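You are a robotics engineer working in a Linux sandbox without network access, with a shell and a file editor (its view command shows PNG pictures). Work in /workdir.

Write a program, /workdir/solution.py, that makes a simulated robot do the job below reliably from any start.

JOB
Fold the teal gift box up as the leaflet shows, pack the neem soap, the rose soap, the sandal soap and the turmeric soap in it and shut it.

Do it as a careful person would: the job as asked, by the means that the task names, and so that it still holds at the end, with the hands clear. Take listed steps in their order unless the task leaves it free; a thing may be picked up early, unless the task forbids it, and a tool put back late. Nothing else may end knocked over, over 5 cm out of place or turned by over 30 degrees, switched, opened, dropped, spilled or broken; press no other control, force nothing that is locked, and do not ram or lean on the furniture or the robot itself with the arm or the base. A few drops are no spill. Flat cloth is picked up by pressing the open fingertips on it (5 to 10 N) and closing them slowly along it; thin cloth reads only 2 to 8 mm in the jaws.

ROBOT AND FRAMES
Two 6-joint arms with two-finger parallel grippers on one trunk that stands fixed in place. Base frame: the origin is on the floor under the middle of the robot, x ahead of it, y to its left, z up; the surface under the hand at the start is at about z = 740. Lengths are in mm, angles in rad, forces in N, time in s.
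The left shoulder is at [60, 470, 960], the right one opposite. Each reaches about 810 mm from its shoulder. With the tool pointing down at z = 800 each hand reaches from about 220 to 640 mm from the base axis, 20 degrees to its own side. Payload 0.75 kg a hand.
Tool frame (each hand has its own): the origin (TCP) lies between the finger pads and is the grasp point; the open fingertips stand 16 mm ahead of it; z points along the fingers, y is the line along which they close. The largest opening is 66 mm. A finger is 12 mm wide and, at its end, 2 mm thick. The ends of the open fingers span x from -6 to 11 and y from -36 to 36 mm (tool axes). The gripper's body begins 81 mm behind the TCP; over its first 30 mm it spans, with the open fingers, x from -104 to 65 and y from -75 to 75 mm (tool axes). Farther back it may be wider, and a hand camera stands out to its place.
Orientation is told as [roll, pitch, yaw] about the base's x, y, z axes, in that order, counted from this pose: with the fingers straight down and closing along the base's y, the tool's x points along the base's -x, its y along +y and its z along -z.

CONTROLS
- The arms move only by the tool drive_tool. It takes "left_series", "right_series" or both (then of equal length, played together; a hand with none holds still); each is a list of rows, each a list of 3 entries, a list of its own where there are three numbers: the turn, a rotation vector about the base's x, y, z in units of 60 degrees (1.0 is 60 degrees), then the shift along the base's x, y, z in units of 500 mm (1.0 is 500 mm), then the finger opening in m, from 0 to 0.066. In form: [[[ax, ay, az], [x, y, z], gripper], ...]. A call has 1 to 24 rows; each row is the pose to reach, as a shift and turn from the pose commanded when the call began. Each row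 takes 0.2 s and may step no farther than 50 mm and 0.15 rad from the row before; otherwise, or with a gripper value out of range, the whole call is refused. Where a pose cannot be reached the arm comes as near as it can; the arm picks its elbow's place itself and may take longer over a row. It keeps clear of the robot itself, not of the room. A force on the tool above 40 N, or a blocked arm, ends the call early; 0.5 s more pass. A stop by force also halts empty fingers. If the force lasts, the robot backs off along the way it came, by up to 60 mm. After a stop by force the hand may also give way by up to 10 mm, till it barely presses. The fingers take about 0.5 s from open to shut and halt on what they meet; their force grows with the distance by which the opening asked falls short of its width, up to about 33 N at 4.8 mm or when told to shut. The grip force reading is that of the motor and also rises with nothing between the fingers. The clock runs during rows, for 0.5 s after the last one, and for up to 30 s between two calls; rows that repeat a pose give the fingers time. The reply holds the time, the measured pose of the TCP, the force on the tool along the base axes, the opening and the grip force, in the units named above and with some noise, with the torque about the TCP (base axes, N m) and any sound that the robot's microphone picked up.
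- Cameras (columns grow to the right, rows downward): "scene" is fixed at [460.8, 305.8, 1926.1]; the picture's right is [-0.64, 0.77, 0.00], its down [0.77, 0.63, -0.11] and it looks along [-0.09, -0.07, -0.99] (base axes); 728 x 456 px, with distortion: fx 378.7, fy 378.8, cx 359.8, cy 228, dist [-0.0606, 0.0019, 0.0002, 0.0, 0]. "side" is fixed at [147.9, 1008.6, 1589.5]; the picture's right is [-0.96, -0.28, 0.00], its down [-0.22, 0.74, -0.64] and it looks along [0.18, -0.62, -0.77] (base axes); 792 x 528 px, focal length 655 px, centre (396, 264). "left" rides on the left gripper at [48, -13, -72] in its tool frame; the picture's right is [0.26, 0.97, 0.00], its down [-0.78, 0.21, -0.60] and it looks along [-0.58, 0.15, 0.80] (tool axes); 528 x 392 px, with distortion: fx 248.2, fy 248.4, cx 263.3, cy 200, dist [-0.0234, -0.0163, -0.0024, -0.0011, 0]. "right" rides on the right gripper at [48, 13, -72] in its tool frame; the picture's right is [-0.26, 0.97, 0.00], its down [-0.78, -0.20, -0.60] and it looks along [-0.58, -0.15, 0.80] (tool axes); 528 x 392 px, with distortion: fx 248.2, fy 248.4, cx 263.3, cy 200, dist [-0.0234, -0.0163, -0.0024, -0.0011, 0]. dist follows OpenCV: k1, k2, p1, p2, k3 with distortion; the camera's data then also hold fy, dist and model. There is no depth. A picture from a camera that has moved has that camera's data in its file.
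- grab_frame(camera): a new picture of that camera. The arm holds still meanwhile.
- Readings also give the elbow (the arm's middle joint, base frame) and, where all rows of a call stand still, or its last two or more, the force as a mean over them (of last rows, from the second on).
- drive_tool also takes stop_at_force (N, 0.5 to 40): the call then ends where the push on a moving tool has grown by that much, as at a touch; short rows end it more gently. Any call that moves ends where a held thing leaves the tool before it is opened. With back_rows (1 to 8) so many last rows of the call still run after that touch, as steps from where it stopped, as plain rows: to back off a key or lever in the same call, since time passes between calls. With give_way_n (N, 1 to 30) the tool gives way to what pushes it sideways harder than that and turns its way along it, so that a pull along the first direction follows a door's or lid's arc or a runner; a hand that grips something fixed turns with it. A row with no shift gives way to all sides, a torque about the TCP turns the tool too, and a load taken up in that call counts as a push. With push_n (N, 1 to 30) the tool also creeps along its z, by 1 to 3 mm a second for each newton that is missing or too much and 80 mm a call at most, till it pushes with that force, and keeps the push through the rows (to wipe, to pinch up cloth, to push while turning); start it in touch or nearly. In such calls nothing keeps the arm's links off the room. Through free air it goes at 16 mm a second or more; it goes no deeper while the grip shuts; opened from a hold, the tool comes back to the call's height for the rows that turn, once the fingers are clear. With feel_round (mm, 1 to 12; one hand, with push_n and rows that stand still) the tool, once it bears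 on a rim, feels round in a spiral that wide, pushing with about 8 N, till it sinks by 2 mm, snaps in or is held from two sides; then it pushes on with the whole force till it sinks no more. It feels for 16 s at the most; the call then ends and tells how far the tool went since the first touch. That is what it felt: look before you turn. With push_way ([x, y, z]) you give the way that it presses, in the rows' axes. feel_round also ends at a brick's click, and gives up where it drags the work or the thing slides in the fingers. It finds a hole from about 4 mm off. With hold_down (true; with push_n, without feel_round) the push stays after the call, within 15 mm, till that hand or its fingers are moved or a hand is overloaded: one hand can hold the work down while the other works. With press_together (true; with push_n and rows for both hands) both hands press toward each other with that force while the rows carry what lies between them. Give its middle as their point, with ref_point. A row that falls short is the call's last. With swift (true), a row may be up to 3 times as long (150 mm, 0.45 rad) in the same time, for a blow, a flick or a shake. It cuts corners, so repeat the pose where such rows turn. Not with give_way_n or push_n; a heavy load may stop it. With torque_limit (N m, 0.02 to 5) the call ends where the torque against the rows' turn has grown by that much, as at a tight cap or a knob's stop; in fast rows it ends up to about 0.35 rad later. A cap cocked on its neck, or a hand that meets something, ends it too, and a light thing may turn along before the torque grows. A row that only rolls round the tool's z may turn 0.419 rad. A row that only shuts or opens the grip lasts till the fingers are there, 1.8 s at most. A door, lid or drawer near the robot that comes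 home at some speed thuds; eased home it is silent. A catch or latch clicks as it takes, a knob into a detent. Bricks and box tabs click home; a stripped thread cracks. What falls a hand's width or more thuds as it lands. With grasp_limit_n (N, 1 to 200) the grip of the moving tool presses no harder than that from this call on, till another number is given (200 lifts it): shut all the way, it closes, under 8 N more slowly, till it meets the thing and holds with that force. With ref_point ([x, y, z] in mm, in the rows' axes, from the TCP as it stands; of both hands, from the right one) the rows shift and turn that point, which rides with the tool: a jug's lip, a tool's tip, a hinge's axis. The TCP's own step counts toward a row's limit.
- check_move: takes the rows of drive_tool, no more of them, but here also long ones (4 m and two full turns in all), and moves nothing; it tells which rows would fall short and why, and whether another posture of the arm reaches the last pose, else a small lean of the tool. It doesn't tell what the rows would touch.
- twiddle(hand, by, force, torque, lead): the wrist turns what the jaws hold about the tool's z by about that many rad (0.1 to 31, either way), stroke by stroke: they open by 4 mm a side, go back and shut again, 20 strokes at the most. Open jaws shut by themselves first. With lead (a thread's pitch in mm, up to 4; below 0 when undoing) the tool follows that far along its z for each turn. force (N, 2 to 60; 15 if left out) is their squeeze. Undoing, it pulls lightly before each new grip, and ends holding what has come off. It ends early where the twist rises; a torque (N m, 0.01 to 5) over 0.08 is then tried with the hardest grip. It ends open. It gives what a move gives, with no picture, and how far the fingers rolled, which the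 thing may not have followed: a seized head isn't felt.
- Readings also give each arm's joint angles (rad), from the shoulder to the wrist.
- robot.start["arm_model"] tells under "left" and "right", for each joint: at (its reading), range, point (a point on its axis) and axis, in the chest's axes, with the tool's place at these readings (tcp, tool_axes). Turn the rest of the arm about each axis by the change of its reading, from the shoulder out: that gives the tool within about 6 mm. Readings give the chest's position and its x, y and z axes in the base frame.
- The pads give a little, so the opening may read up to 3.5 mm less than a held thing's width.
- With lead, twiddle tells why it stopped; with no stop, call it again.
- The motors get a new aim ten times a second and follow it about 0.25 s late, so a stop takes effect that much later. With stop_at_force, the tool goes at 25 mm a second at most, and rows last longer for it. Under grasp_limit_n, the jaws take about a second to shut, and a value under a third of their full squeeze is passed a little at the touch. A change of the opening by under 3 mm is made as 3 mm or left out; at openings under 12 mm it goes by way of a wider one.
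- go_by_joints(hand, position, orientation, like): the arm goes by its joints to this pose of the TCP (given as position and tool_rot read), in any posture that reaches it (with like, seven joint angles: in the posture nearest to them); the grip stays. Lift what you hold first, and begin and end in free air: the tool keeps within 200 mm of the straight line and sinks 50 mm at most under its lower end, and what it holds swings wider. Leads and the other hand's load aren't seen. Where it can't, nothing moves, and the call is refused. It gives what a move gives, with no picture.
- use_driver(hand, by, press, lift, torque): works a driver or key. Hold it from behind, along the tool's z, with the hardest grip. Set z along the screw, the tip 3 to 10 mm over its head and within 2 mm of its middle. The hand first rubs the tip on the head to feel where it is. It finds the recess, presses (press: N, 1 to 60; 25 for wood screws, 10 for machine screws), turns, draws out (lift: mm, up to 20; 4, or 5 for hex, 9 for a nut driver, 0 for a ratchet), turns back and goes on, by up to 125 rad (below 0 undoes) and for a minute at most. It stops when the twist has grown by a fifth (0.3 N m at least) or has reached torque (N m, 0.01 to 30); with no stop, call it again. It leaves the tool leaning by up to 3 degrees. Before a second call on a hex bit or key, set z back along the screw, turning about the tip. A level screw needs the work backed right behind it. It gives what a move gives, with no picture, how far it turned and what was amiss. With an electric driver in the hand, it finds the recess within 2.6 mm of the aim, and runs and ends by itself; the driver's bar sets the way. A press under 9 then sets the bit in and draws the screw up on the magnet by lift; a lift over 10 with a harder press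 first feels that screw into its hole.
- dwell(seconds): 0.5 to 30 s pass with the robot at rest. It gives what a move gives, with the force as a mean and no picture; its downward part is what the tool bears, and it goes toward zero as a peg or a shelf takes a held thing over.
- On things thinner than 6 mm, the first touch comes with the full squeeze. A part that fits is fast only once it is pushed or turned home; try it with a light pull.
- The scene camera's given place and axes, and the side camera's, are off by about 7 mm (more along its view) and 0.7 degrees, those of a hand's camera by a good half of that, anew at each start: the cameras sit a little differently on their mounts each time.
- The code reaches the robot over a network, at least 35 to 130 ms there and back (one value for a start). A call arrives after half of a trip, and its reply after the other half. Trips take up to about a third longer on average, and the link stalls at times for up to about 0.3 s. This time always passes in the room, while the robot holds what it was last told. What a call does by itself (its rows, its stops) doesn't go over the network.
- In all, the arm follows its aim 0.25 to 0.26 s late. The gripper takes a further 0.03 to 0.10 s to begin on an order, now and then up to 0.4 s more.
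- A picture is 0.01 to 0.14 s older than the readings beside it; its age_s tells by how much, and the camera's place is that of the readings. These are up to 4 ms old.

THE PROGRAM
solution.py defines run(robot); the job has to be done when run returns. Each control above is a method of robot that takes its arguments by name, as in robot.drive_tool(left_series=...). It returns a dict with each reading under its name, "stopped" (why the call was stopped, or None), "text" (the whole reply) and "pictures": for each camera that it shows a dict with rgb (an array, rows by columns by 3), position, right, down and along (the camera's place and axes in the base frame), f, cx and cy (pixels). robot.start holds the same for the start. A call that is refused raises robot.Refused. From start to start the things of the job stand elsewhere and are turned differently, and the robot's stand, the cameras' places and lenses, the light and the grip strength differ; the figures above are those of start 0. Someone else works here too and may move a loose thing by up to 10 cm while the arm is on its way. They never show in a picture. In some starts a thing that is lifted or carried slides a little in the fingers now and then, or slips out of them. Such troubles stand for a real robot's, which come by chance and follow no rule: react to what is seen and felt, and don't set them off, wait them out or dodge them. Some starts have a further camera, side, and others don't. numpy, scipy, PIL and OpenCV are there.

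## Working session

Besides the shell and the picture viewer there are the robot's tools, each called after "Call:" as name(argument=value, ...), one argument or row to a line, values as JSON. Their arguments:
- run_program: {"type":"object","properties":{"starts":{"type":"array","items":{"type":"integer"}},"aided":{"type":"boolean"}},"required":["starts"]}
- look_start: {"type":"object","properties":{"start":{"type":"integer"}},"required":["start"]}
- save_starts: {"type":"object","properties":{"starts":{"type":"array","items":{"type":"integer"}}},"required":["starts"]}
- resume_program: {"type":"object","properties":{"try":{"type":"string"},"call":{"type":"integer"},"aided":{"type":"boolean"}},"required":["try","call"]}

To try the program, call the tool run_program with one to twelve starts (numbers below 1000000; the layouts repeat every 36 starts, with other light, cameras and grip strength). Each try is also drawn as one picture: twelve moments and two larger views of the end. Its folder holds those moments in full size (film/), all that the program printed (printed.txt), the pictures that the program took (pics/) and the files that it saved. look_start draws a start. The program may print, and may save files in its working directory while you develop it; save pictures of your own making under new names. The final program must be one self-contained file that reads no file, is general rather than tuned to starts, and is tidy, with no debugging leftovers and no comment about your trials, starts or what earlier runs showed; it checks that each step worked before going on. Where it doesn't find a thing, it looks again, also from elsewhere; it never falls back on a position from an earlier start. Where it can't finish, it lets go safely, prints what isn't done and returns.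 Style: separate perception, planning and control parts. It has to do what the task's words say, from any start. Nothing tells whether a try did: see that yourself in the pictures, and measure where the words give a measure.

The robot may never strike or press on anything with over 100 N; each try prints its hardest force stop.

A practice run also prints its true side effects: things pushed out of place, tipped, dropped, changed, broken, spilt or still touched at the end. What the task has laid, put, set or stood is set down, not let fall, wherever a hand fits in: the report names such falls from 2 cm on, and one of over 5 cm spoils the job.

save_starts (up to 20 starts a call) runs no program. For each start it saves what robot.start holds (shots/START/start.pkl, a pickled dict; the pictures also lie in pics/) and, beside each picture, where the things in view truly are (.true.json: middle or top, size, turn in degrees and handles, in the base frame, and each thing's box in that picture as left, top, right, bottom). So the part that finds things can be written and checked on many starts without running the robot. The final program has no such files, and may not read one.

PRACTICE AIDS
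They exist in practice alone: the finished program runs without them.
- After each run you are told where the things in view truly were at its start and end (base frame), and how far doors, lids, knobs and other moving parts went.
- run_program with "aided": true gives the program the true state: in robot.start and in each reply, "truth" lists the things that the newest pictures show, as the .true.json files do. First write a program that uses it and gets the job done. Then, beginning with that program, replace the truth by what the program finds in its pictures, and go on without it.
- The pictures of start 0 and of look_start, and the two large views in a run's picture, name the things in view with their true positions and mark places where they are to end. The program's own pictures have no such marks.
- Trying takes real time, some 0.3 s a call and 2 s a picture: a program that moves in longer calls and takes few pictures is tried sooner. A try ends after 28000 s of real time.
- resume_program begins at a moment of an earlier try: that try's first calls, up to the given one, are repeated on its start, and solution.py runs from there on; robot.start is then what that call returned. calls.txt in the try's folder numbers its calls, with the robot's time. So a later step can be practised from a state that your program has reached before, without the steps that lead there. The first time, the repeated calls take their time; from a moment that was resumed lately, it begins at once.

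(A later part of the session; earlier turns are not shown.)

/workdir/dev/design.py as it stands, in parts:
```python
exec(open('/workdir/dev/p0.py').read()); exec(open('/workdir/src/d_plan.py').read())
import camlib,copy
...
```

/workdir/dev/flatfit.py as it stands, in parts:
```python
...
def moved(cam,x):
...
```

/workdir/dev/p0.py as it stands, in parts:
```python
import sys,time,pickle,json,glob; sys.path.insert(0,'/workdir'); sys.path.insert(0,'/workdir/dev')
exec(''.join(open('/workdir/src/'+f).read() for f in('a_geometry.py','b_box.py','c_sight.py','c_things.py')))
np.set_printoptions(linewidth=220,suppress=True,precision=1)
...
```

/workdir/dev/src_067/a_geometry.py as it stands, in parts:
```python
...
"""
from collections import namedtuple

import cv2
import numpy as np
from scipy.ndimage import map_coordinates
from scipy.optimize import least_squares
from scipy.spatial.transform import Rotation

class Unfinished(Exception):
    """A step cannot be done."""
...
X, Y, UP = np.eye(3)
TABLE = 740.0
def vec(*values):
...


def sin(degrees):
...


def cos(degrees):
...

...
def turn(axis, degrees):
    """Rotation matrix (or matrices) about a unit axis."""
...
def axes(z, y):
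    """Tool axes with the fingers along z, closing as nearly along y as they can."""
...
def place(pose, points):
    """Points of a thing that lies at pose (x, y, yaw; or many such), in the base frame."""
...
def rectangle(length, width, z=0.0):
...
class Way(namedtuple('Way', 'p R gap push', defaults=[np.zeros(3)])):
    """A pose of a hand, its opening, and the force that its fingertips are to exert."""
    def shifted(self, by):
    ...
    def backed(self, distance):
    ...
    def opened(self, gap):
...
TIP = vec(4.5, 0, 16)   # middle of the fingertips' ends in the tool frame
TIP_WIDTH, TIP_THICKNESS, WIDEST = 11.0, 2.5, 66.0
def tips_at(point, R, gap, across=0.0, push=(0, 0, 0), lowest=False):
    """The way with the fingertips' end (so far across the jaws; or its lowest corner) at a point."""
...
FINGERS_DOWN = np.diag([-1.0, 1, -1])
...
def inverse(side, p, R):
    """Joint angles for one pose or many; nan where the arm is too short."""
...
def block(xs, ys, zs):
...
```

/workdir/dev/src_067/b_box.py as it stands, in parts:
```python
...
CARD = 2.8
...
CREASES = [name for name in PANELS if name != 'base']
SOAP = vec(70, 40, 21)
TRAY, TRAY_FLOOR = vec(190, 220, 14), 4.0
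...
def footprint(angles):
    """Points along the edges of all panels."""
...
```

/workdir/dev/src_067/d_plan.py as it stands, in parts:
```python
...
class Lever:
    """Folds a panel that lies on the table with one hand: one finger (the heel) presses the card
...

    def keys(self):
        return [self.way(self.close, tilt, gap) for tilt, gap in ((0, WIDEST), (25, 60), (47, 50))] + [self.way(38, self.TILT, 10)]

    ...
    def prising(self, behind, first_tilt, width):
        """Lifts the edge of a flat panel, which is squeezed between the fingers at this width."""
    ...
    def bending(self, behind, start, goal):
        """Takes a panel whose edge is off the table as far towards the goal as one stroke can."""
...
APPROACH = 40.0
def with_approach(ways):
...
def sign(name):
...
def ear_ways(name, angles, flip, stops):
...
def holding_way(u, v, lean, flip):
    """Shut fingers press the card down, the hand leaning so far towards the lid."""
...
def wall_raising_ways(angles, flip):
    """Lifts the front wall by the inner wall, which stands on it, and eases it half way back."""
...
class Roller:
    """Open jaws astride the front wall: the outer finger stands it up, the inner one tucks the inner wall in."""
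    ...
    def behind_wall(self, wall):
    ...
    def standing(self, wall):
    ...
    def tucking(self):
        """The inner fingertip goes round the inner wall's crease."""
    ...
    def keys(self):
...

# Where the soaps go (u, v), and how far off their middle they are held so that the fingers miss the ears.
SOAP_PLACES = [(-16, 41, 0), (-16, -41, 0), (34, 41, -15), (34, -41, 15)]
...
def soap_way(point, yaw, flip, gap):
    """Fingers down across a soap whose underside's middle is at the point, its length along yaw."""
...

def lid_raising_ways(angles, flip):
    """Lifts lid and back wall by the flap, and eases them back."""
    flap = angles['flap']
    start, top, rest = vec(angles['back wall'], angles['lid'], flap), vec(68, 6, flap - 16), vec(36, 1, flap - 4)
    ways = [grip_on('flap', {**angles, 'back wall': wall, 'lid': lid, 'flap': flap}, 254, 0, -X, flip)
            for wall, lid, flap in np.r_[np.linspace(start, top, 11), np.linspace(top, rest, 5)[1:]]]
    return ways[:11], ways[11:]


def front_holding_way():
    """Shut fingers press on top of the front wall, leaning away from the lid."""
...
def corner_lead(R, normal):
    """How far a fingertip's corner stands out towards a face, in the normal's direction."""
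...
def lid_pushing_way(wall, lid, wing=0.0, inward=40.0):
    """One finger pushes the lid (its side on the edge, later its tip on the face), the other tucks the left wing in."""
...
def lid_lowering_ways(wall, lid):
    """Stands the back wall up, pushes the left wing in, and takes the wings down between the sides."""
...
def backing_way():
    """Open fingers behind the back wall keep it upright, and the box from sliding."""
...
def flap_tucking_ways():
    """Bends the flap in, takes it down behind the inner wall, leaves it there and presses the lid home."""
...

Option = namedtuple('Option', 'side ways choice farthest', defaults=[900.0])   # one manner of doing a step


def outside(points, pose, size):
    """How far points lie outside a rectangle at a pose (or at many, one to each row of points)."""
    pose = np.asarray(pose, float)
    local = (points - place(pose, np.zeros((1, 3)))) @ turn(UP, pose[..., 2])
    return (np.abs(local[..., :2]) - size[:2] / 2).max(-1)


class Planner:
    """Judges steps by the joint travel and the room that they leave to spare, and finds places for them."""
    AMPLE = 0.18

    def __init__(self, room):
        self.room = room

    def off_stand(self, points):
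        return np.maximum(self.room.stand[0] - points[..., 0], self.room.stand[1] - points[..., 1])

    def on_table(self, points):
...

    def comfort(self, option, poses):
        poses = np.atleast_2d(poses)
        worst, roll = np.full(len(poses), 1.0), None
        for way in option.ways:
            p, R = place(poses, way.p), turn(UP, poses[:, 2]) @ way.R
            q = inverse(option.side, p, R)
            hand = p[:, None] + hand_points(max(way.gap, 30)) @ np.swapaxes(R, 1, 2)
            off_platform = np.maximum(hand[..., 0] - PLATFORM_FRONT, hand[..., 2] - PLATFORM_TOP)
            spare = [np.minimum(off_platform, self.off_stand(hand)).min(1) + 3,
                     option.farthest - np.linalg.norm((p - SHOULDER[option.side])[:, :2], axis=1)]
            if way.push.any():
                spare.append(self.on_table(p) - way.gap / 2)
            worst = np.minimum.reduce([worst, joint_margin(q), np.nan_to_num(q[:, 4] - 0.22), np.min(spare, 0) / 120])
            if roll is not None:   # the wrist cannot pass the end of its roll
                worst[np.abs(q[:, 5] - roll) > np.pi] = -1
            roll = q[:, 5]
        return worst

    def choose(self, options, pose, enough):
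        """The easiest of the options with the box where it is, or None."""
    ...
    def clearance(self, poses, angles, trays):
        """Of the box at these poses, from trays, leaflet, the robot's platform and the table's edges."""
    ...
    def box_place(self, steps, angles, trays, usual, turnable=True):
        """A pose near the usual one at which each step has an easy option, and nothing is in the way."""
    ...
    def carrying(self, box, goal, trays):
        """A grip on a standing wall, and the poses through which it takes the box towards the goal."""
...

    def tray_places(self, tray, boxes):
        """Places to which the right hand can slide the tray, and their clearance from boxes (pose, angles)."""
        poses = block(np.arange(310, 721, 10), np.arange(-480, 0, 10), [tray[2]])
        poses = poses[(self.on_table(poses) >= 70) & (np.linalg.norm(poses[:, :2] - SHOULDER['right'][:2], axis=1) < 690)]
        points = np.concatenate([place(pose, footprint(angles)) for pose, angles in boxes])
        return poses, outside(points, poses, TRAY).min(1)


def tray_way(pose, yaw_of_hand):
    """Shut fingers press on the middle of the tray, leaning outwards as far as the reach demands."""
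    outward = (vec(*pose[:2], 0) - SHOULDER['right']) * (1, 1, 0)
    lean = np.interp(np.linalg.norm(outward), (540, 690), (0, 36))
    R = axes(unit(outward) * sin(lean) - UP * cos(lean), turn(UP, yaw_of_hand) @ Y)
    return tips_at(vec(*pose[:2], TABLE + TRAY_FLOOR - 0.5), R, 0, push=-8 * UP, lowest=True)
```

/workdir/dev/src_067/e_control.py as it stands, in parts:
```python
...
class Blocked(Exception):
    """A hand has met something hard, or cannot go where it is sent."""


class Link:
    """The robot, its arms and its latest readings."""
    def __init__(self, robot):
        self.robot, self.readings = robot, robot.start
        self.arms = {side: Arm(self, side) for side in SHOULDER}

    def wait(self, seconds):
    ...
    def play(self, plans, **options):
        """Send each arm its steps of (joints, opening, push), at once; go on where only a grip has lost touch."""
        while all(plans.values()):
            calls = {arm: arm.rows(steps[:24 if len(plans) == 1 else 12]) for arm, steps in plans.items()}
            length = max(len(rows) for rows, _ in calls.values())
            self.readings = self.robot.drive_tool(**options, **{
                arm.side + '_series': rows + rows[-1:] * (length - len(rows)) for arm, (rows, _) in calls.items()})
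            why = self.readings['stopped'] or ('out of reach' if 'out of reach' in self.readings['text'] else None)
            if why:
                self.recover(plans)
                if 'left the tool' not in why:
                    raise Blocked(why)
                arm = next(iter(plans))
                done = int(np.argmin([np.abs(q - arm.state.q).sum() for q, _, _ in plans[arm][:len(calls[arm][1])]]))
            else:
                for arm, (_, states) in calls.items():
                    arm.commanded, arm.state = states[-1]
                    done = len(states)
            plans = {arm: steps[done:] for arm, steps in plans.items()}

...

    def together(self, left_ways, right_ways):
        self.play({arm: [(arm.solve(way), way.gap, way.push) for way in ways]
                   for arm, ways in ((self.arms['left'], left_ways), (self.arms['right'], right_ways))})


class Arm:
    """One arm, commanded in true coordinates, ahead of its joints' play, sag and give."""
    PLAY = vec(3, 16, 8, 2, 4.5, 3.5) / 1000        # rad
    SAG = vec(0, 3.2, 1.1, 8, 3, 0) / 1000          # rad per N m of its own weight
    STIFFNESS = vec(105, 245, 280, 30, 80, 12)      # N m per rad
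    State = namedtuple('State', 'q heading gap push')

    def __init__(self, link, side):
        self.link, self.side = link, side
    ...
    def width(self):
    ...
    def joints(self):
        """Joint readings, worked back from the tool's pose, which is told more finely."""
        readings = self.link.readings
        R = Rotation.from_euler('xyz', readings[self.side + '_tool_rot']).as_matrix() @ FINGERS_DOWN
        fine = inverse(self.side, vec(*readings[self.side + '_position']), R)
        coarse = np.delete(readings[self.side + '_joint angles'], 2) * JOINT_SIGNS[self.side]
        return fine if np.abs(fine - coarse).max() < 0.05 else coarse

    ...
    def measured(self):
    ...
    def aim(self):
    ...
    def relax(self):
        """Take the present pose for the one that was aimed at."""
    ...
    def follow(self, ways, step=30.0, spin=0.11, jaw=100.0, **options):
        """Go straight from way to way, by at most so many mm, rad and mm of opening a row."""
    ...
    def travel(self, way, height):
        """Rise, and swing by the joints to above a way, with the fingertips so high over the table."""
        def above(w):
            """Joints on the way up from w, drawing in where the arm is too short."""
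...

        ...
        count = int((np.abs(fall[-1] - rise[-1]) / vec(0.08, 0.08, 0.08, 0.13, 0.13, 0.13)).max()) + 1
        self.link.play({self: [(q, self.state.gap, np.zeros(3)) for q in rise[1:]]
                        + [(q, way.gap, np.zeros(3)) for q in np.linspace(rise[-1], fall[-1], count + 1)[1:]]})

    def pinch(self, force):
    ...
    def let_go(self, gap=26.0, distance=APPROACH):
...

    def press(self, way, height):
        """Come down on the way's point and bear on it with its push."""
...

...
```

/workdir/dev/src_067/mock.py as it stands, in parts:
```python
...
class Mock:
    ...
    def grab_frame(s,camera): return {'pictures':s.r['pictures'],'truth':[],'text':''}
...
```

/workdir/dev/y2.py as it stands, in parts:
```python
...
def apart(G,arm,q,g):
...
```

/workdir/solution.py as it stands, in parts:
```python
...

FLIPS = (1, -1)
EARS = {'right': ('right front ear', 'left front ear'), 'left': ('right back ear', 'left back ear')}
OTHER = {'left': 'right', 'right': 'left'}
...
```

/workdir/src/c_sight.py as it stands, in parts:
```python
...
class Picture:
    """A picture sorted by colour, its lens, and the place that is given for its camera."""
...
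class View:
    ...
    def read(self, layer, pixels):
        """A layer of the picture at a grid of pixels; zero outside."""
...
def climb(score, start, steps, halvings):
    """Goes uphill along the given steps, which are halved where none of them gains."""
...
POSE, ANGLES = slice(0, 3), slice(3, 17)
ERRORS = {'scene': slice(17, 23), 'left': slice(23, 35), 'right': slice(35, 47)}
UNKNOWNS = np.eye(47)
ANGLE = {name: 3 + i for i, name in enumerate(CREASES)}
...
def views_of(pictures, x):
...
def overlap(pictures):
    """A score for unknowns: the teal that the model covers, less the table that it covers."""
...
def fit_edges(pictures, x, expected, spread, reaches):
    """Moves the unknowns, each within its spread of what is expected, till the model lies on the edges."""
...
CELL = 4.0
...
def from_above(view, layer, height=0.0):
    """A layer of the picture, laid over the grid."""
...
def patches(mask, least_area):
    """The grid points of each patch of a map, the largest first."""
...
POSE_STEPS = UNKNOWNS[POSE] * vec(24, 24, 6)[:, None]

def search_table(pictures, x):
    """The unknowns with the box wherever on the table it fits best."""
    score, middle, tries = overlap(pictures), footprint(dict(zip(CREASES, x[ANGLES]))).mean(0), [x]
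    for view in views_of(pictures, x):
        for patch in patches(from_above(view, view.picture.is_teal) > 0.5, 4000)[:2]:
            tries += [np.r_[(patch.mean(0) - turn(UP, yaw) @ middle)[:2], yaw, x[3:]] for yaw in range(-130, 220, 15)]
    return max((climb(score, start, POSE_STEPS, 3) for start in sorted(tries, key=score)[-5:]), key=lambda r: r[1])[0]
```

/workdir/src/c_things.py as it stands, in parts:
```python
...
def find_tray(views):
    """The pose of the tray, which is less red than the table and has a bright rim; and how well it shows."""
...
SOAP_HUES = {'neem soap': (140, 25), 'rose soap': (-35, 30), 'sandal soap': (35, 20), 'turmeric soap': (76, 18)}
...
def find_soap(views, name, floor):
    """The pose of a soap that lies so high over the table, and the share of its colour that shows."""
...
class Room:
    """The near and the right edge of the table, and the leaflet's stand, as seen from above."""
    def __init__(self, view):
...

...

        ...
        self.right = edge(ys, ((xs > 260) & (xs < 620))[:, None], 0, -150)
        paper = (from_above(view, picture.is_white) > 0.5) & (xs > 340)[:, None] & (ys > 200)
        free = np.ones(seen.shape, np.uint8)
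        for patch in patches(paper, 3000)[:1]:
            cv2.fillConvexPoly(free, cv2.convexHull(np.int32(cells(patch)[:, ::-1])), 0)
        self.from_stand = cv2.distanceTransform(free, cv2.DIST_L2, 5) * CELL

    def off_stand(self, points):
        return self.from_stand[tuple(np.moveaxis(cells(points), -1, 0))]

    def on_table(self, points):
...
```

View /tmp/m.png

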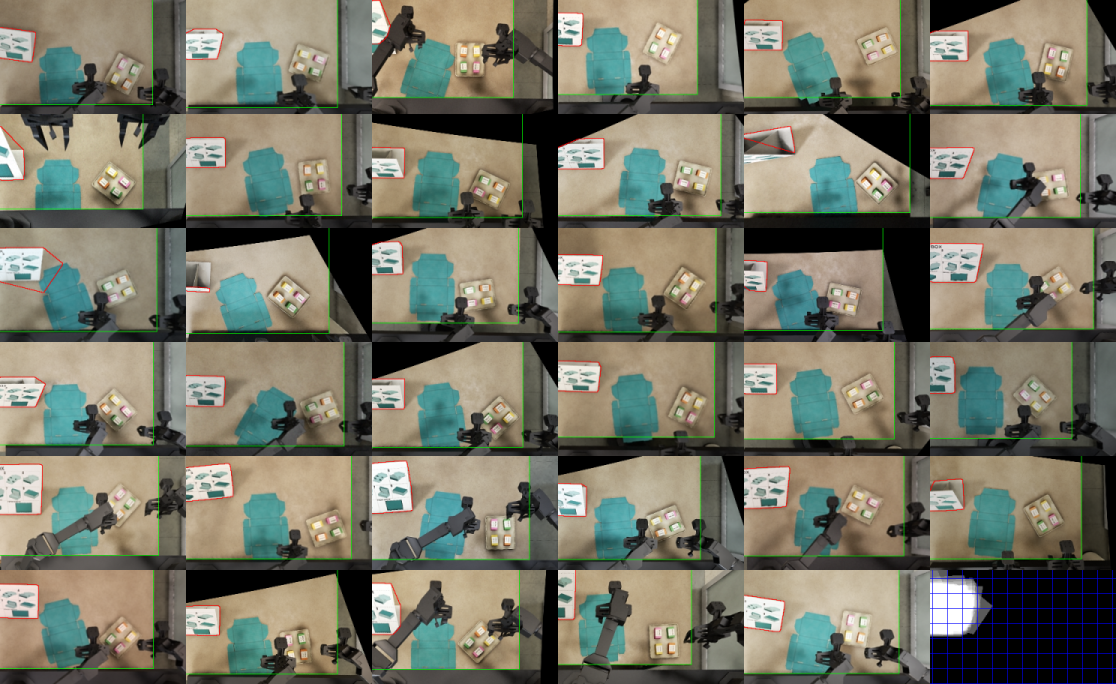

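```bash
cd /workdir/src; python3 - <<'E'
def sub(p,*pairs):
    s=open(p).read()
    for a,b in zip(pairs[::2],pairs[1::2]):
        assert s.count(a)>=1,(p,a); s=s.replace(a,b)
    open(p,'w').write(s)
sub('c_things.py','''        paper = (from_above(view, picture.is_white) > 0.5) & (xs > 340)[:, None] & (ys > 200)
''','''        paper = (from_above(view, picture.is_white) > 0.5) & (xs > 340)[:, None] & (ys > 200)
        paper = cv2.morphologyEx(np.uint8(paper), cv2.MORPH_OPEN, np.ones((3, 3)))
''','cv2.DIST_L2, 5) * CELL','cv2.DIST_L2, 5).clip(0, 100) * CELL')
s=open('c_sight.py').read(); a=s.index('def search_table')
s=s[:a]+'''def search_table(pictures, x):
    """The unknowns with the box at the few places on the table where it fits best."""
    score, middle, tries = overlap(pictures), footprint(dict(zip(CREASES, x[ANGLES]))).mean(0), [x]
    for view in views_of(pictures, x):
        for patch in patches(from_above(view, view.picture.is_teal) > 0.5, 4000)[:2]:
            tries += [np.r_[(patch.mean(0) - turn(UP, yaw) @ middle)[:2], yaw, x[3:]] for yaw in range(-130, 220, 15)]
    found = []
    for start in sorted(tries, key=score, reverse=True):
        if len(found) < 4 and all(np.abs((start - other)[POSE] * (1, 1, 2)).max() > 60 for other in found):
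            found.append(climb(score, start, POSE_STEPS, 3)[0])
    return found
'''
open('c_sight.py','w').write(s)
open('c_track.py','w').write('''

# ---- Keeping track

CAMERAS = ('scene', 'left', 'right')
CAMERA_SPREAD = np.r_[8, 8, 8, 10, 10, 10, [3, 3, 3, 5, 5, 5, 15, 15, 15, 50, 50, 50] * 2]
AIMING_STEPS = np.r_[UNKNOWNS[ERRORS['scene']][3:] * 8, UNKNOWNS[ERRORS['left']][9:] * 40, UNKNOWNS[ERRORS['right']][9:] * 40]


class Box:
    def __init__(self):
        self.pose, self.angles = vec(350, 150, 0), dict.fromkeys(CREASES, 0.0)

    def middle(self):
        edges = footprint(self.angles)
        return place(self.pose, (edges.min(0) + edges.max(0)) / 2)


def tool_axes(readings, side):
    return Rotation.from_euler('xyz', readings[side + '_tool_rot']).as_matrix() @ FINGERS_DOWN


def merit(fit):
    return fit.agreeing - fit.contradicted


def is_sound(fit):
    return fit.agreeing > 40 and fit.contradicted < 0.25 * fit.agreeing


class Eyes:
    """Takes the pictures, and keeps what they tell of the box and of the cameras' errors."""

    def __init__(self, robot):
        self.robot, self.box, self.errors, self.mounts = robot, Box(), np.zeros(len(CAMERA_SPREAD)), {}
        for side in SHOULDER:
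            camera, tool = Picture(side, robot.start['pictures'][side]), tool_axes(robot.start, side)
            self.mounts[side] = tool.T @ (camera.p - robot.start[side + '_position']), tool.T @ camera.R

    def shoot(self, *cameras):
        return [Picture(camera, self.robot.grab_frame(camera=camera)['pictures'][camera], self.mounts.get(camera))
                for camera in cameras]

    def unknowns(self, angles=()):
        return np.r_[self.box.pose, list({**self.box.angles, **dict(angles)}.values()), self.errors]

    def views(self, pictures):
        return views_of(pictures, self.unknowns())

    def joint_errors(self, side):
        return self.unknowns()[ERRORS[side]][6:] / 1000

    def adopt(self, fit):
        """Takes a fit over if it agrees with the pictures."""
        if is_sound(fit):
            self.box.pose, self.box.angles = fit.x[POSE].copy(), dict(zip(CREASES, fit.x[ANGLES]))
            self.errors = fit.x[ANGLES.stop:]
        return is_sound(fit)

    def calibrate(self, pictures, search=False):
        """Finds the flat blank and, from its outline, how far the cameras and the joints' readings are off."""
        def refine(x):
            x = climb(overlap(pictures), x, np.r_[POSE_STEPS / 2, AIMING_STEPS], 2)[0]
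            spread = np.r_[50, 50, 10, np.zeros(len(CREASES)), CAMERA_SPREAD]
            return fit_edges(pictures, x, x * (np.arange(len(x)) < ANGLES.stop), spread, (16, 12, 8, 5, 3, 2, 2))

        starts = search_table(pictures, self.unknowns()) if search else [self.unknowns()]
        return self.adopt(max(map(refine, starts), key=merit))

    def locate(self, pictures, guesses):
        """Finds the box, whose angles are as before but for one of the guesses."""
        covered = overlap(pictures)

        def refine(guess, start):
            loose = UNKNOWNS[[ANGLE[name] for name in guess]]
            x = climb(covered, start, POSE_STEPS / 2, 2)[0]
            x = climb(lambda x: covered(x) - 1.5 * np.abs(x - start)[ANGLES].sum(), x, np.r_[POSE_STEPS / 3, loose * 16], 2)[0]
            spread = np.r_[20, 20, 5, np.full(len(CREASES), 1.5), 0 * self.errors] + 8 * loose.sum(0)
            return fit_edges(pictures, x, x, spread, (5, 3, 2, 2))

        fits = [refine(guess, self.unknowns(guess)) for guess in guesses]
        if not any(map(is_sound, fits)):
            fits = [refine(guess, start) for guess in guesses for start in search_table(pictures, self.unknowns(guess))]
        return self.adopt(max(fits, key=merit))

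    def box_is_in_place(self, pictures):
        x = self.unknowns()
        fit = fit_edges(pictures, x, x, np.r_[3, 3, 1, np.zeros(len(x) - 3)], (3, 2))
        return fit.contradicted < 12 + 0.3 * fit.agreeing
''')
s=open('d_plan.py').read(); a=s.index('    def off_stand'); b=s.index('    def comfort')
s=(s[:a]+s[b:]).replace('self.off_stand','self.room.off_stand').replace('self.on_table','self.room.on_table')
open('d_plan.py','w').write(s)
sub('d_plan.py','''Option = namedtuple(''','''def box_pushing_way(flip):
    """Open fingers against the front wall."""
    R = axes(vec(sin(35), 0, -cos(35)), flip * Y)
    return tips_at(vec(-68, 0, 28) - corner_lead(R, X), R, WIDEST)


def viewing_way(x, y, height, heading, lean):
    """The open hand at a place over the table, its camera looking along the heading."""
    ahead = turn(UP, heading) @ X
    return Way(vec(x, y, TABLE + height), axes(ahead * sin(lean) - UP * cos(lean), np.cross(UP, ahead)), WIDEST)


def watching_way(x, y, height, target):
    """The open hand at a place, its camera seeing the target through the gap between the fingers."""
    dx, dy = target[:2] - (x, y)
    slant = np.degrees(np.arctan2(np.hypot(dx, dy) + 48, height + 72))
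    return viewing_way(x, y, height, np.degrees(np.arctan2(dy, dx)), np.clip(slant - 58, -22, 20))


def calibrating_ways(side):
    """Views of the blank in the middle of the table, from postures that tell the joints' errors apart."""
    s = sign(side)
    return [viewing_way(x, s * y, 100, s * heading, lean) for x, y, heading, lean in (
        (300, 220, -90, 25), (300, 140, -120, -20), (300, -100, -120, 25), (240, -40, 0, 25),
        (480, 60, 60, -20), (480, 140, -150, -20))]


Option = namedtuple(''',
'''    def keys(self):
        return [self.behind_wall(18),''','''    def keys(self):
        return [self.behind_wall(18),''',
'''# Where the soaps go''','''def seating_way(flip):
    """The fingertips on top of the front wall."""
    return tips_at(vec(-60, 0, 52.5), axes(-UP, flip * Y), 20, push=-18 * UP)


# Where the soaps go''')
s=open('e_control.py').read(); a=s.index('    def together'); b=s.index('class Arm')
s=s[:a].rstrip()+'\n\n\n'+s[b:]
a=s.index('    def press(self'); 
s=s[:a]+'''    def press(self, way):
        """Come down on the way's point and bear on it with its push."""
        self.reach(way.shifted(UP * 4.5))
        self.follow([way.shifted(UP * 0.5), way], step=3)

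    def press_flat(self, way):
        """Press on something that lies flat on the table, and learn from the touch how high the hand truly is."""
        self.press(way)
        for _ in range(4):
            error = self.measured().p[2] - way.p[2] - 0.5
            if error > 8:
                raise Blocked('the hand has come down on something')
            self.shift[2] -= error
            if abs(error) < 0.9:
                return
            self.follow([way], step=3)

    def lift(self, by=70.0):
        way = self.aim()
        self.follow([way.shifted(UP * 3), way.shifted(UP * by)])
'''
open('e_control.py','w').write(s)
sub('e_control.py','''        R = Rotation.from_euler('xyz', readings[self.side + '_tool_rot']).as_matrix() @ FINGERS_DOWN
        fine = inverse(self.side, vec(*readings[self.side + '_position']), R)
''','''        fine = inverse(self.side, vec(*readings[self.side + '_position']), tool_axes(readings, self.side))
''','''        self.link.play({self: [(q, self.state.gap, np.zeros(3)) for q in rise[1:]]
                        + [(q, way.gap, np.zeros(3)) for q in np.linspace(rise[-1], fall[-1], count + 1)[1:]]})''',
'''        swing = [*np.linspace(rise[-1], fall[-1], count + 1)[1:], fall[-1]]
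        self.link.play({self: [(q, self.state.gap, np.zeros(3)) for q in rise[1:]] + [(q, way.gap, np.zeros(3)) for q in swing]})''',
'''    """A hand has met something hard, or cannot go where it is sent."""''','''    """A move cannot go on: the hand has met something, the place is out of reach, or the work has moved."""''',
'''        self.robot, self.readings = robot, robot.start
''','''        self.robot, self.readings, self.clicks = robot, robot.start, 0
''','''            why = self.readings['stopped']''','''            self.clicks += self.readings['text'].count('click')
            why = self.readings['stopped']''')
E
cat > f_job.py <<'E'


# ======================================================================================
# The job
# ======================================================================================

FLIPS = (1, -1)
EARS = {'right': ('right front ear', 'left front ear'), 'left': ('right back ear', 'left back ear')}
OTHER = {'left': 'right', 'right': 'left'}
# Poses of the box that suit the stages of the work.
FOR_BLANK, FOR_RIGHT_SIDE, FOR_FRONT, FOR_SOAPS = vec(345, 40, 0), vec(355, -25, 25), vec(345, -30, 95), vec(335, -10, 85)
FOR_RIGHT_WING, FOR_LEFT_WING, FOR_LID = vec(340, -10, 112), vec(345, -5, 72), vec(330, 30, 90)
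LOCKED = {'front wall': 90, 'wall top': 90, 'inner wall': 89}
SHUT = {'back wall': 88, 'lid': 92, 'flap': 90, 'left wing': 90, 'right wing': 90}


class Bench:
    """What all steps of the job share: looking, keeping the arms out of each other's way, and moving things about."""

    def __init__(self, robot):
        self.link, self.eyes = Link(robot), Eyes(robot)
        self.arms, self.box = self.link.arms, self.eyes.box
        self.watching = {}   # the arms that are out of the way, and the point that each one looks at
        self.pictures = self.planner = self.tray = None

    # ---- The arms

    def take(self, side, alone=True):
        """The arm for a move; the other one gets out of its way."""
        if alone and OTHER[side] not in self.watching:
            self.park(OTHER[side])
        self.watching.pop(side, None)
        return self.arms[side]

    def park(self, *sides):
        target = self.box.middle()
        for side in sides:
            if side not in self.watching or np.linalg.norm(self.watching[side] - target) > 70:
                self.arms[side].travel(watching_way(270, sign(side) * 400, 340, target), 170)
                self.watching[side] = target

    def attempt(self, move, *arguments):
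        """Makes a move; where that is broken off, the hands let go and draw back."""
        try:
            move(*arguments)
            return True
        except Blocked:
            self.free_hands()
            return False

    def free_hands(self):
        for side in sorted(self.arms.keys() - self.watching.keys(), key=lambda side: self.arms[side].state.push.any()):
            arm = self.arms[side]
            for distance in (60, 30, 10):
                with suppress(Blocked):
                    arm.relax()
                    arm.let_go(min(WIDEST, arm.width() + 14), distance)
                    break

    def placed(self, ways):
        return [way.placed(self.box.pose) for way in ways]

    def hover(self, arm, way, height):
        """Brings a hand over a way, and sees that the box is still where it was."""
        arm.travel(way.placed(self.box.pose), height)
        if not self.eyes.box_is_in_place(self.eyes.shoot('scene', arm.side)):
            raise Blocked('the box has been moved')

    def grip(self, arm, way, force, gap=30):
        self.hover(arm, way.opened(gap).backed(APPROACH), 70)
        arm.reach(way.opened(gap).placed(self.box.pose))
        arm.pinch(force)

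    def hold(self, option):
        arm = self.take(option.side, alone=False)
        self.hover(arm, option.ways[0], 80)
        arm.press_flat(option.ways[0].placed(self.box.pose))
        return arm

    # ---- Looking

    def look(self, *guesses):
        """Finds the box anew, with the hands that hold nothing out of the way; from other places where that fails."""
        self.park(*[side for side, arm in self.arms.items() if not arm.state.push.any()])
        self.pictures = self.eyes.shoot(*CAMERAS)
        for x, y in ((420, 200), (260, 200), (400, 120)):
            if self.eyes.locate(self.pictures, guesses or [{}]):
                return
            self.free_hands()
            self.pictures = self.pictures_from({side: [watching_way(x, sign(side) * y, 300, self.box.middle())]
                                                for side in self.arms})
        raise Unfinished('the box is not to be seen')

    def pictures_from(self, views):
        """Pictures of each hand from its ways, and then of all cameras with the arms out of the way."""
        pictures = []
        for side, ways in views.items():
            for way in ways:
                self.take(side).travel(way, way.p[2] - TABLE - TIP[2])
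                self.link.wait(0.5)
                pictures += self.eyes.shoot(side)
        self.park(*self.arms)
        self.link.wait(0.5)
        return pictures + self.eyes.shoot(*CAMERAS)

    def calibrate(self, views):
        for attempt in range(3):
            self.pictures = self.pictures_from(views)
            if self.eyes.calibrate(self.pictures[-len(CAMERAS):], search=attempt or not views) and self.eyes.calibrate(self.pictures):
                for side, arm in self.arms.items():
                    arm.offsets, arm.shift = self.eyes.joint_errors(side), np.zeros(3)
                return
        raise Unfinished('the flat blank is not to be seen')

    def look_for_tray(self):
        for x, y in ((420, -300), (300, -150), (450, -150)):
            self.tray, clearness = find_tray(self.eyes.views(self.pictures))
            if clearness > 0.2:
                return
            self.pictures = self.pictures_from({'right': [viewing_way(x, y, 300, 0, 0)]})
        raise Unfinished('the tray is not to be seen')

    # ---- Moving the box and the tray

    def ready(self, steps, usual, angles=(), also_clear_of=()):
        """An option for each of the steps; the box is moved first where that is needed."""
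        trays = [self.tray, *also_clear_of]
        for ease, room in ((0.09, 4), (0.06, 0), (0.04, 0), (0.04, 0), (0.02, -5)):
            shape = {**self.box.angles, **dict(angles)}
            chosen = [self.planner.choose(options, self.box.pose, ease) for options in steps]
            if None not in chosen and self.planner.clearance(self.box.pose, shape, trays)[0] > room:
                return chosen
            if max(self.box.angles['left side'], self.box.angles['right side']) > 55:
                self.attempt(self.carry, self.planner.box_place(steps, shape, trays, usual))
            else:
                self.attempt(self.slide, self.planner.box_place(steps, shape, trays, self.box.pose, turnable=False))
            self.look()
        raise Unfinished('the box cannot be brought within reach')

    def slide(self, goal):
        """Drags the flat blank under a pressing finger."""
        options = [Option(side, [holding_way(u, v, 0, flip)._replace(push=-7 * UP)], None)
                   for side in SHOULDER for flip in FLIPS for u, v in ((40, 0), (40, 50), (40, -50))]
        option = max(options, key=lambda option: min(0.15, self.planner.comfort(option, [self.box.pose, goal]).min()))
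        self.take(option.side)
        arm = self.hold(option)
        arm.follow([option.ways[0].placed(goal)], step=12)
        self.box.pose = goal
        arm.lift()

    def carry(self, goal):
        """Moves the box over the table by one of its sides."""
        option, path = self.planner.carrying(self.box, goal, [self.tray])
        arm = self.take(option.side)
        self.grip(arm, option.ways[0], 25)
        arm.follow([option.ways[0].placed(pose) for pose in path], step=15, spin=0.07)
        self.box.pose = path[-1]
        arm.let_go()

    def move_tray(self, goal, sideways_first=False):
        for _ in range(4):
            if np.linalg.norm((goal - self.tray)[:2]) < 18:
                return
            self.attempt(self.slide_tray, [vec(self.tray[0], *goal[1:])] * sideways_first + [goal])
            self.look()
            self.look_for_tray()
        raise Unfinished('the tray cannot be moved')

    def slide_tray(self, stops):
        """Drags the tray under a finger that presses on its floor, between the soaps."""
        soaps = [find_soap(self.eyes.views(self.pictures), name, TRAY_FLOOR) for name in SOAP_HUES]
        offset = free_spot(self.tray, [pose for pose, shares in soaps if shares.max() > 0.35])
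        yaw = np.degrees(np.arctan2(*(self.tray[:2] - SHOULDER['right'][:2])[::-1]))
        ways = [tray_way(pose + offset, yaw) for a, b in zip([self.tray, *stops], stops) for pose in np.linspace(a, b, 6)]
        arm = self.take('right')
        arm.travel(ways[0], 70)
        arm.press_flat(ways[0])
        arm.follow(ways[1:], step=12)
        arm.lift()


class Job(Bench):
    """The steps of the job."""

    def __init__(self, robot):
        super().__init__(robot)
        self.home = None
        self.steps = [('clearing the work place', self.get_ready), ('folding the sides up', self.fold_sides),
                      ('folding the ears in', self.fold_ears), ('locking the front wall', self.fold_front),
                      ('folding the wings and the flap', self.fold_lid_edges), ('packing the soaps', self.pack_soaps),
                      ('shutting the lid', self.shut_lid), ('putting the tray back', self.tidy_up)]

    # ---- Getting ready

    def get_ready(self):
        self.calibrate({})
        self.calibrate({'right': [watching_way(x, y, height, self.box.middle())
                                  for x, y, height in ((330, -260, 220), (480, -130, 140), (290, -60, 130))]})
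        self.planner = Planner(Room(self.eyes.views(self.pictures)[-len(CAMERAS)]))
        self.look_for_tray()
        self.home = self.tray.copy()
        flat, usual = self.box.angles, vec(*FOR_BLANK[:2], self.box.pose[2])
        sides_up = {**flat, 'left side': 90, 'right side': 90}
        boxes = [(usual, flat), (FOR_RIGHT_SIDE, flat)] + [(pose, sides_up) for pose in np.linspace(FOR_RIGHT_SIDE, FOR_FRONT, 6)]
        self.move_tray(self.planner.tray_place(self.tray, boxes, 35, 690), sideways_first=True)
        goal = self.planner.box_place([lever_options('left side', 'left')], flat, [self.tray], usual, turnable=False)
        for _ in range(3):
            if np.linalg.norm((goal - self.box.pose)[:2]) > 30:
                self.attempt(self.slide, vec(*goal[:2], self.box.pose[2]))
                self.look()
        self.calibrate({side: calibrating_ways(side) for side in self.arms})

    # ---- Panels that lie flat

    def angle(self, name):
        return self.box.angles[name] + (self.box.angles['wall top'] if name == 'inner wall' else 0)

    def fold(self, name, side, usual, least, beyond=160):
        """Creases a panel beyond upright, till it stands at the least angle by itself."""
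        crease = 'wall top' if name == 'inner wall' else name
        for _ in range(12):
            if self.angle(name) >= least:
                return
            lever = self.ready([lever_options(name, side)], usual, {name: 90})[0].choice
            arm, angle = self.take(side), self.angle(name)
            if angle < 11:
                self.attempt(self.prise, arm, lever, angle)
            else:
                self.attempt(self.bend, arm, lever, angle, beyond)
            self.look({crease: 24 if angle < 11 else 0.55 * min(beyond, 80 + angle)}, {crease: self.box.angles[crease]})
        raise Unfinished(f'the {name} does not stay up')

    def land(self, arm, way):
        self.hover(arm, way, 65)
        arm.press_flat(way.placed(self.box.pose))

    def leave(self, arm, lever, behind, tilt):
        """Frees the panel while the heel still holds the card, and draws back."""
        arm.state = arm.state._replace(gap=arm.width())
        arm.follow(self.placed([lever.way(behind, tilt, WIDEST)]), jaw=8)
        arm.follow(self.placed([lever.way(behind, tilt, WIDEST, 3), lever.way(behind, tilt, WIDEST, 25),
                                lever.way(behind, 15, WIDEST, 60)]), step=20)

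    def prise(self, arm, lever, angle):
        behind, tilt = lever.close, -3 if angle < 4 else 0
        gap = lever.depth + behind + 4
        self.land(arm, lever.way(behind, tilt, gap))
        arm.follow(self.placed([lever.way(behind, tilt, gap - 4.5).opened(20)]), grasp_limit_n=11)
        self.link.wait(0.5)
        if arm.width() < lever.depth + behind - 11:   # the toe has slipped over the edge
            return self.leave(arm, lever, behind, 0)
        arm.follow(self.placed(lever.prising(behind, tilt, arm.width())))
        self.link.wait(4)
        self.leave(arm, lever, behind, 47)

    def bend(self, arm, lever, angle, goal):
        behind = min(0.78 * lever.depth, WIDEST - 5 - lever.depth * cos(angle))
        self.land(arm, lever.way(behind, 0, WIDEST - 1))
        arm.follow(self.placed(lever.bending(behind, angle, goal)), jaw=4, grasp_limit_n=16)
        self.link.wait(4)
        self.leave(arm, lever, behind, lever.TILT)

    def fold_sides(self):
        self.fold('left side', 'left', self.box.pose, 81)
        self.fold('right side', 'right', FOR_RIGHT_SIDE, 81)

    def fold_lid_edges(self):
        self.fold('right wing', 'left', FOR_RIGHT_WING, 84, 157)
        self.fold('left wing', 'left', FOR_LEFT_WING, 40, 88)
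        self.fold('flap', 'left', FOR_LEFT_WING, 40, 88)

    # ---- The ears

    def fold_ears(self):
        holds = {'right': holding_options('left', 185, 20), 'left': holding_options('right', -145, -25)}
        for _ in range(7):
            todo = {side: [name for name in names if self.box.angles[name] < 74] for side, names in EARS.items()}
            steps = {side: [holds[side]] + [ear_options(name, self.box.angles, side) for name in names]
                     for side, names in todo.items() if names}
            if not steps:
                return
            side = next(iter(steps))
            hold, *options = self.ready(sum(steps.values(), []), FOR_FRONT)
            if not self.attempt(self.turn_ears, hold, dict(zip(todo[side], options))):
                self.look(*[{name: angle} for name in todo[side] for angle in (self.box.angles[name], 86)])
        raise Unfinished('the ears do not stay in')

    def turn_ears(self, hold, options):
        self.take(hold.side)
        holder = self.hold(hold)
        for name, option in options.items():
            arm, start = self.take(option.side, alone=False), max(-12, self.box.angles[name])
            there, back = (ear_ways(name, self.box.angles, option.choice, np.linspace(a, b, int(abs(b - a) / 8) + 2))
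                           for a, b in ((start, 152), (152, 92)))
            self.grip(arm, there[0], 25, 38)
            arm.follow(self.placed(there[1:]), spin=0.145)
            self.link.wait(3)
            arm.follow(self.placed(back[1:]), spin=0.145)
            arm.let_go()
            self.look({name: 86}, {name: start})
        holder.lift()

    # ---- The front wall

    def front_is_locked(self):
        return self.box.angles['front wall'] > 80 and self.angle('inner wall') > 160

    def fold_front(self):
        self.fold('inner wall', 'right', FOR_FRONT, 52, 115)
        for _ in range(5):
            hold, raising, rolling, seating = self.ready([
                holding_options('left', 48, 45),
                [Option('right', with_approach(wall_raising_ways(self.box.angles, flip)[0][::4]), flip) for flip in FLIPS],
                [Option('right', Roller(flip).keys(), Roller(flip)) for flip in FLIPS],
                [Option('right', [seating_way(flip)], None) for flip in FLIPS]], FOR_FRONT)
            self.attempt(self.roll_front, hold, raising.choice, rolling.choice)
            self.look({'front wall': 86, 'wall top': 72, 'inner wall': 105}, {'front wall': 50, 'wall top': 60, 'inner wall': 40},
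                      {name: self.box.angles[name] for name in LOCKED})
            for _ in range(3):
                if self.box.angles['front wall'] < 72:
                    break
                clicks = self.link.clicks
                self.attempt(self.lock_front, rolling.choice, seating.ways[0])
                self.look(LOCKED, {'front wall': 50, 'wall top': 60, 'inner wall': 40})
                if self.front_is_locked() and self.link.clicks > clicks:
                    return
        raise Unfinished('the inner wall does not lock')

    def roll_front(self, hold, flip, roller):
        """Stands the front wall up and rolls the inner wall over it, till its tabs stand on the base."""
        self.take(hold.side)
        holder = self.hold(hold)
        if self.box.angles['front wall'] < 14:
            self.raise_wall(self.take('right', alone=False), flip)
        arm, wall = self.take('right', alone=False), self.box.angles['front wall']
        self.hover(arm, roller.behind_wall(wall), 100)
        arm.reach(roller.behind_wall(wall).placed(self.box.pose))
        arm.follow(self.placed(roller.standing(wall)), step=10)
        arm.follow(self.placed(roller.tucking()), jaw=3, step=4, spin=0.06, grasp_limit_n=200)
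        arm.follow(self.placed([roller.astride(24, 3, -10)._replace(push=-6 * UP)]), step=3)
        arm.relax()
        arm.follow([arm.aim().shifted(turn(UP, self.box.pose[2]) @ X * -4).opened(0)] * 3)
        arm.relax()
        arm.let_go(30, 80)
        self.park('right')
        holder.lift()

    def raise_wall(self, arm, flip):
        up, back = wall_raising_ways(self.box.angles, flip)
        self.grip(arm, up[0], 20)
        arm.follow(self.placed(up[1:]))
        self.link.wait(2)
        arm.follow(self.placed(back))
        arm.let_go()
        self.look({'front wall': 21}, {'front wall': 0})

    def lock_front(self, roller, seating):
        """Squeezes both walls together, slides the fingers down them till the tabs click in, and presses them home."""
        arm, astride = self.take('right'), roller.way(-10, 12, 0, 26)
        self.hover(arm, astride, 75)
        arm.reach(astride.placed(self.box.pose))
        arm.pinch(200)
        arm.relax()
        down = arm.aim()._replace(gap=0, push=-15 * UP)
        arm.follow([down])
        arm.follow([down] * 3, grasp_limit_n=8)
        arm.relax()
        arm.let_go(26, 70)
        arm.travel(seating.placed(self.box.pose), 70)
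        arm.press(seating.placed(self.box.pose))
        arm.lift(40)

    # ---- The soaps

    def pack_soaps(self):
        places = [[Option('right', [soap_way(vec(u, v + off, CARD), 90, flip, 44)], flip) for flip in FLIPS]
                  for u, v, off in SOAP_PLACES]
        self.look_for_tray()
        goal = self.planner.tray_place(self.tray, [(FOR_SOAPS, self.box.angles)], 25, 490)
        self.ready(places, FOR_SOAPS, also_clear_of=[goal])
        self.move_tray(goal)
        for name, options, (_, _, off) in zip(SOAP_HUES, places, SOAP_PLACES):
            for _ in range(4):
                self.attempt(self.pack_soap, name, self.look_for_soap(name), self.ready([options], FOR_SOAPS)[0].ways[0], off)
                self.look()
                if is_packed(self.look_for_soap(name), self.box.pose):
                    break
            else:
                raise Unfinished(f'the {name} is not in the box')

    def look_for_soap(self, name):
        for x, y in ((380, -120), (450, -280), (300, -280), (0, 0)):
            pose, shares = find_soap(self.eyes.views(self.pictures), name, TRAY_FLOOR)
            if shares.max() > 0.4:
                return pose
            if x:
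                self.pictures = self.pictures_from({'right': [viewing_way(x, y, 260, 45, 0)]})
        raise Unfinished(f'the {name} is not to be seen')

    def pack_soap(self, name, soap, down, off):
        arm, along = self.take('right'), off * np.sign(down.R[1, 0])
        arm.travel(picking_way(soap, along), 110)
        pictures = self.eyes.shoot('scene', 'right')
        closer, shares = find_soap(self.eyes.views(pictures), name, TRAY_FLOOR)
        if shares.max() < 0.4 or np.linalg.norm((closer - soap)[:2]) > 15:
            raise Blocked('the soap has been moved')
        arm.reach(picking_way(closer, along).shifted(UP * 35), tries=1)
        arm.reach(picking_way(closer, along))
        arm.pinch(14)
        down = down.placed(self.box.pose).opened(0)
        for move in (lambda: arm.travel(down, 78), lambda: arm.reach(down.shifted(UP * 25)), lambda: arm.follow([down], step=10)):
            if arm.width() < 15:
                raise Blocked('the soap is not in the fingers')
            move()
        arm.follow([down.opened(45)] * 2 + [down.opened(45).backed(60)])

    # ---- The lid

    def lid_is_shut(self):
        return self.box.angles['back wall'] + self.box.angles['lid'] > 174

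    def shut_lid(self):
        for _ in range(4):
            front, raising, _ = self.ready([
                [Option('right', [front_holding_way()] + flap_tucking_ways()[::5], None)],
                [Option('left', with_approach(lid_raising_ways(self.box.angles, flip)[0][::5]), flip) for flip in FLIPS],
                [Option('left', lid_lowering_ways(30, 1)[::3], None)]], FOR_LID)
            self.attempt(self.close_lid, front.ways[0], raising.choice)
            self.look(SHUT, {**SHUT, 'lid': 69, 'flap': 55}, {'back wall': 50, 'lid': 50, 'flap': 55, 'left wing': 55})
            if self.lid_is_shut():
                return
        raise Unfinished('the lid does not stay shut')

    def close_lid(self, front, flip):
        right = self.take('right')
        self.hover(right, front, 80)
        right.press(front.placed(self.box.pose))
        if self.box.angles['back wall'] < 20:
            self.raise_lid(self.take('left', alone=False), flip)
        left = self.take('left', alone=False)
        ways = self.placed(lid_lowering_ways(self.box.angles['back wall'], self.box.angles['lid']))
        left.travel(ways[0], 190)
        left.reach(ways[0])
        left.follow(ways[1:], step=12)
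        self.tuck_flap(left, right)

    def raise_lid(self, arm, flip):
        up, back = lid_raising_ways(self.box.angles, flip)
        self.grip(arm, up[0], 20)
        arm.follow(self.placed(up[1:]), step=20)
        self.link.wait(3)
        arm.follow(self.placed(back), step=20)
        arm.let_go(40)
        self.look({'back wall': 28, 'lid': 1, 'flap': self.box.angles['flap']}, {'back wall': 0})

    def tuck_flap(self, left, right):
        """The right hand takes the springy lid over from the left one, which then backs the box."""
        first, clear = flap_tucking_ways()[0].placed(self.box.pose), right.aim().shifted(UP * 3)
        right.follow([clear, clear.backed(90), first.shifted(UP * 45), first.shifted(UP * 20), first])
        self.box.pose[:2] = place(self.box.pose, -6 * X)[:2]   # the backing fingers push the box a little
        back = backing_way()
        left.follow(self.placed([lid_pushing_way(90, 61, 0, 0).shifted(vec(80, 0, 20)),
                                 back.shifted(vec(45, 0, 40)), back.shifted(X * 16)]))
        left.follow(self.placed([back]), step=4)
        right.follow(self.placed(flap_tucking_ways()), step=8)
        self.link.wait(5)
        right.lift(100)
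        left.follow([left.aim().backed(100)])

    # ---- Tidying up

    def tidy_up(self):
        self.look_for_tray()
        for _ in range(3):
            poses = np.c_[place(self.box.pose, np.arange(0, 260, 10)[:, None] * X)[:, :2], np.full(26, self.box.pose[2])]
            clear = self.planner.clearance(poses, self.box.angles, np.linspace(self.tray, self.home, 5))
            if clear[0] > 8:
                break
            self.attempt(self.push_box, poses[np.argmax(np.minimum(clear, 20))])
            self.look()
        self.move_tray(self.home)
        if not self.lid_is_shut():
            raise Unfinished('the lid has come open')

    def push_box(self, goal):
        options = [Option('right', [box_pushing_way(flip)], None) for flip in FLIPS]
        way = max(options, key=lambda option: self.planner.comfort(option, [self.box.pose, goal]).min()).ways[0]
        arm = self.take('right')
        self.hover(arm, way.shifted(X * -15), 70)
        arm.reach(way.shifted(X * -15).placed(self.box.pose))
        arm.follow([way.placed(goal)], step=10)
        self.box.pose = goal
        arm.follow([arm.aim().backed(APPROACH)])
E
cat > g_run.py <<'E'


def run(robot):
    job = Job(robot)
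    for number, (_, step) in enumerate(job.steps):
        try:
            step()
        except (Unfinished, Blocked, robot.Refused) as why:
            print(f'Not done ({why}):', ', '.join(name for name, _ in job.steps[number:]))
            job.free_hands()
            return
    print('The box is folded, packed and shut.')
E
python3 - <<'E'
def sub(p,*pairs):
    s=open(p).read()
    for a,b in zip(pairs[::2],pairs[1::2]):
        assert s.count(a)>=1,(p,a); s=s.replace(a,b)
    open(p,'w').write(s)
sub('a_geometry.py','from collections import namedtuple\n','from collections import namedtuple\nfrom contextlib import suppress\n','from scipy.ndimage import map_coordinates\nfrom scipy.optimize import least_squares\n','')
sub('f_job.py','FLIPS = (1, -1)\n','')
s=open('d_plan.py').read(); a=s.index('    def tray_places'); b=s.index('def tray_way')
s=s[:a]+'''    def tray_place(self, tray, boxes, room, farthest):
        """A place near the tray's, within the right arm's reach, that leaves room for boxes (pose, angles)."""
        poses = block(np.arange(310, 721, 10), np.arange(-480, 0, 10), [tray[2]])
        poses = poses[(self.room.on_table(poses) >= 70) & (np.linalg.norm(poses[:, :2] - SHOULDER['right'][:2], axis=1) < farthest)]
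        clear = outside(np.concatenate([place(pose, footprint(angles)) for pose, angles in boxes]), poses, TRAY).min(1)
        return poses[np.argmax(20 * np.minimum(clear, room) - np.linalg.norm(poses - tray, axis=1))]


def free_spot(tray, soaps):
    """The offset from the tray's middle, as small as may be, at which a finger has room between the soaps."""
    offsets = block(np.arange(-60, 61, 3), np.arange(-60, 61, 3), [0])
    room = np.min([outside(offsets + tray, soap, SOAP) for soap in soaps] + [np.full(len(offsets), 25)], 0)
    return offsets[np.argmax(np.minimum(room, 14) * 8 + room - 0.3 * np.linalg.norm(offsets, axis=1))]


'''+s[b:]
open('d_plan.py','w').write(s)
sub('d_plan.py','''   # one manner of doing a step

''','''   # one manner of doing a step
FLIPS = (1, -1)   # the two ways round of a pair of fingers


def lever_options(name, side):
    reach = {'side': 35, 'wall': 15, 'wing': 12, 'flap': 40}[name[-4:]]
    levers = [Lever(name, along, flip) for along in (-reach, 0, reach) for flip in FLIPS]
    return [Option(side, lever.keys(), lever, 500) for lever in levers]


def ear_options(name, angles, side):
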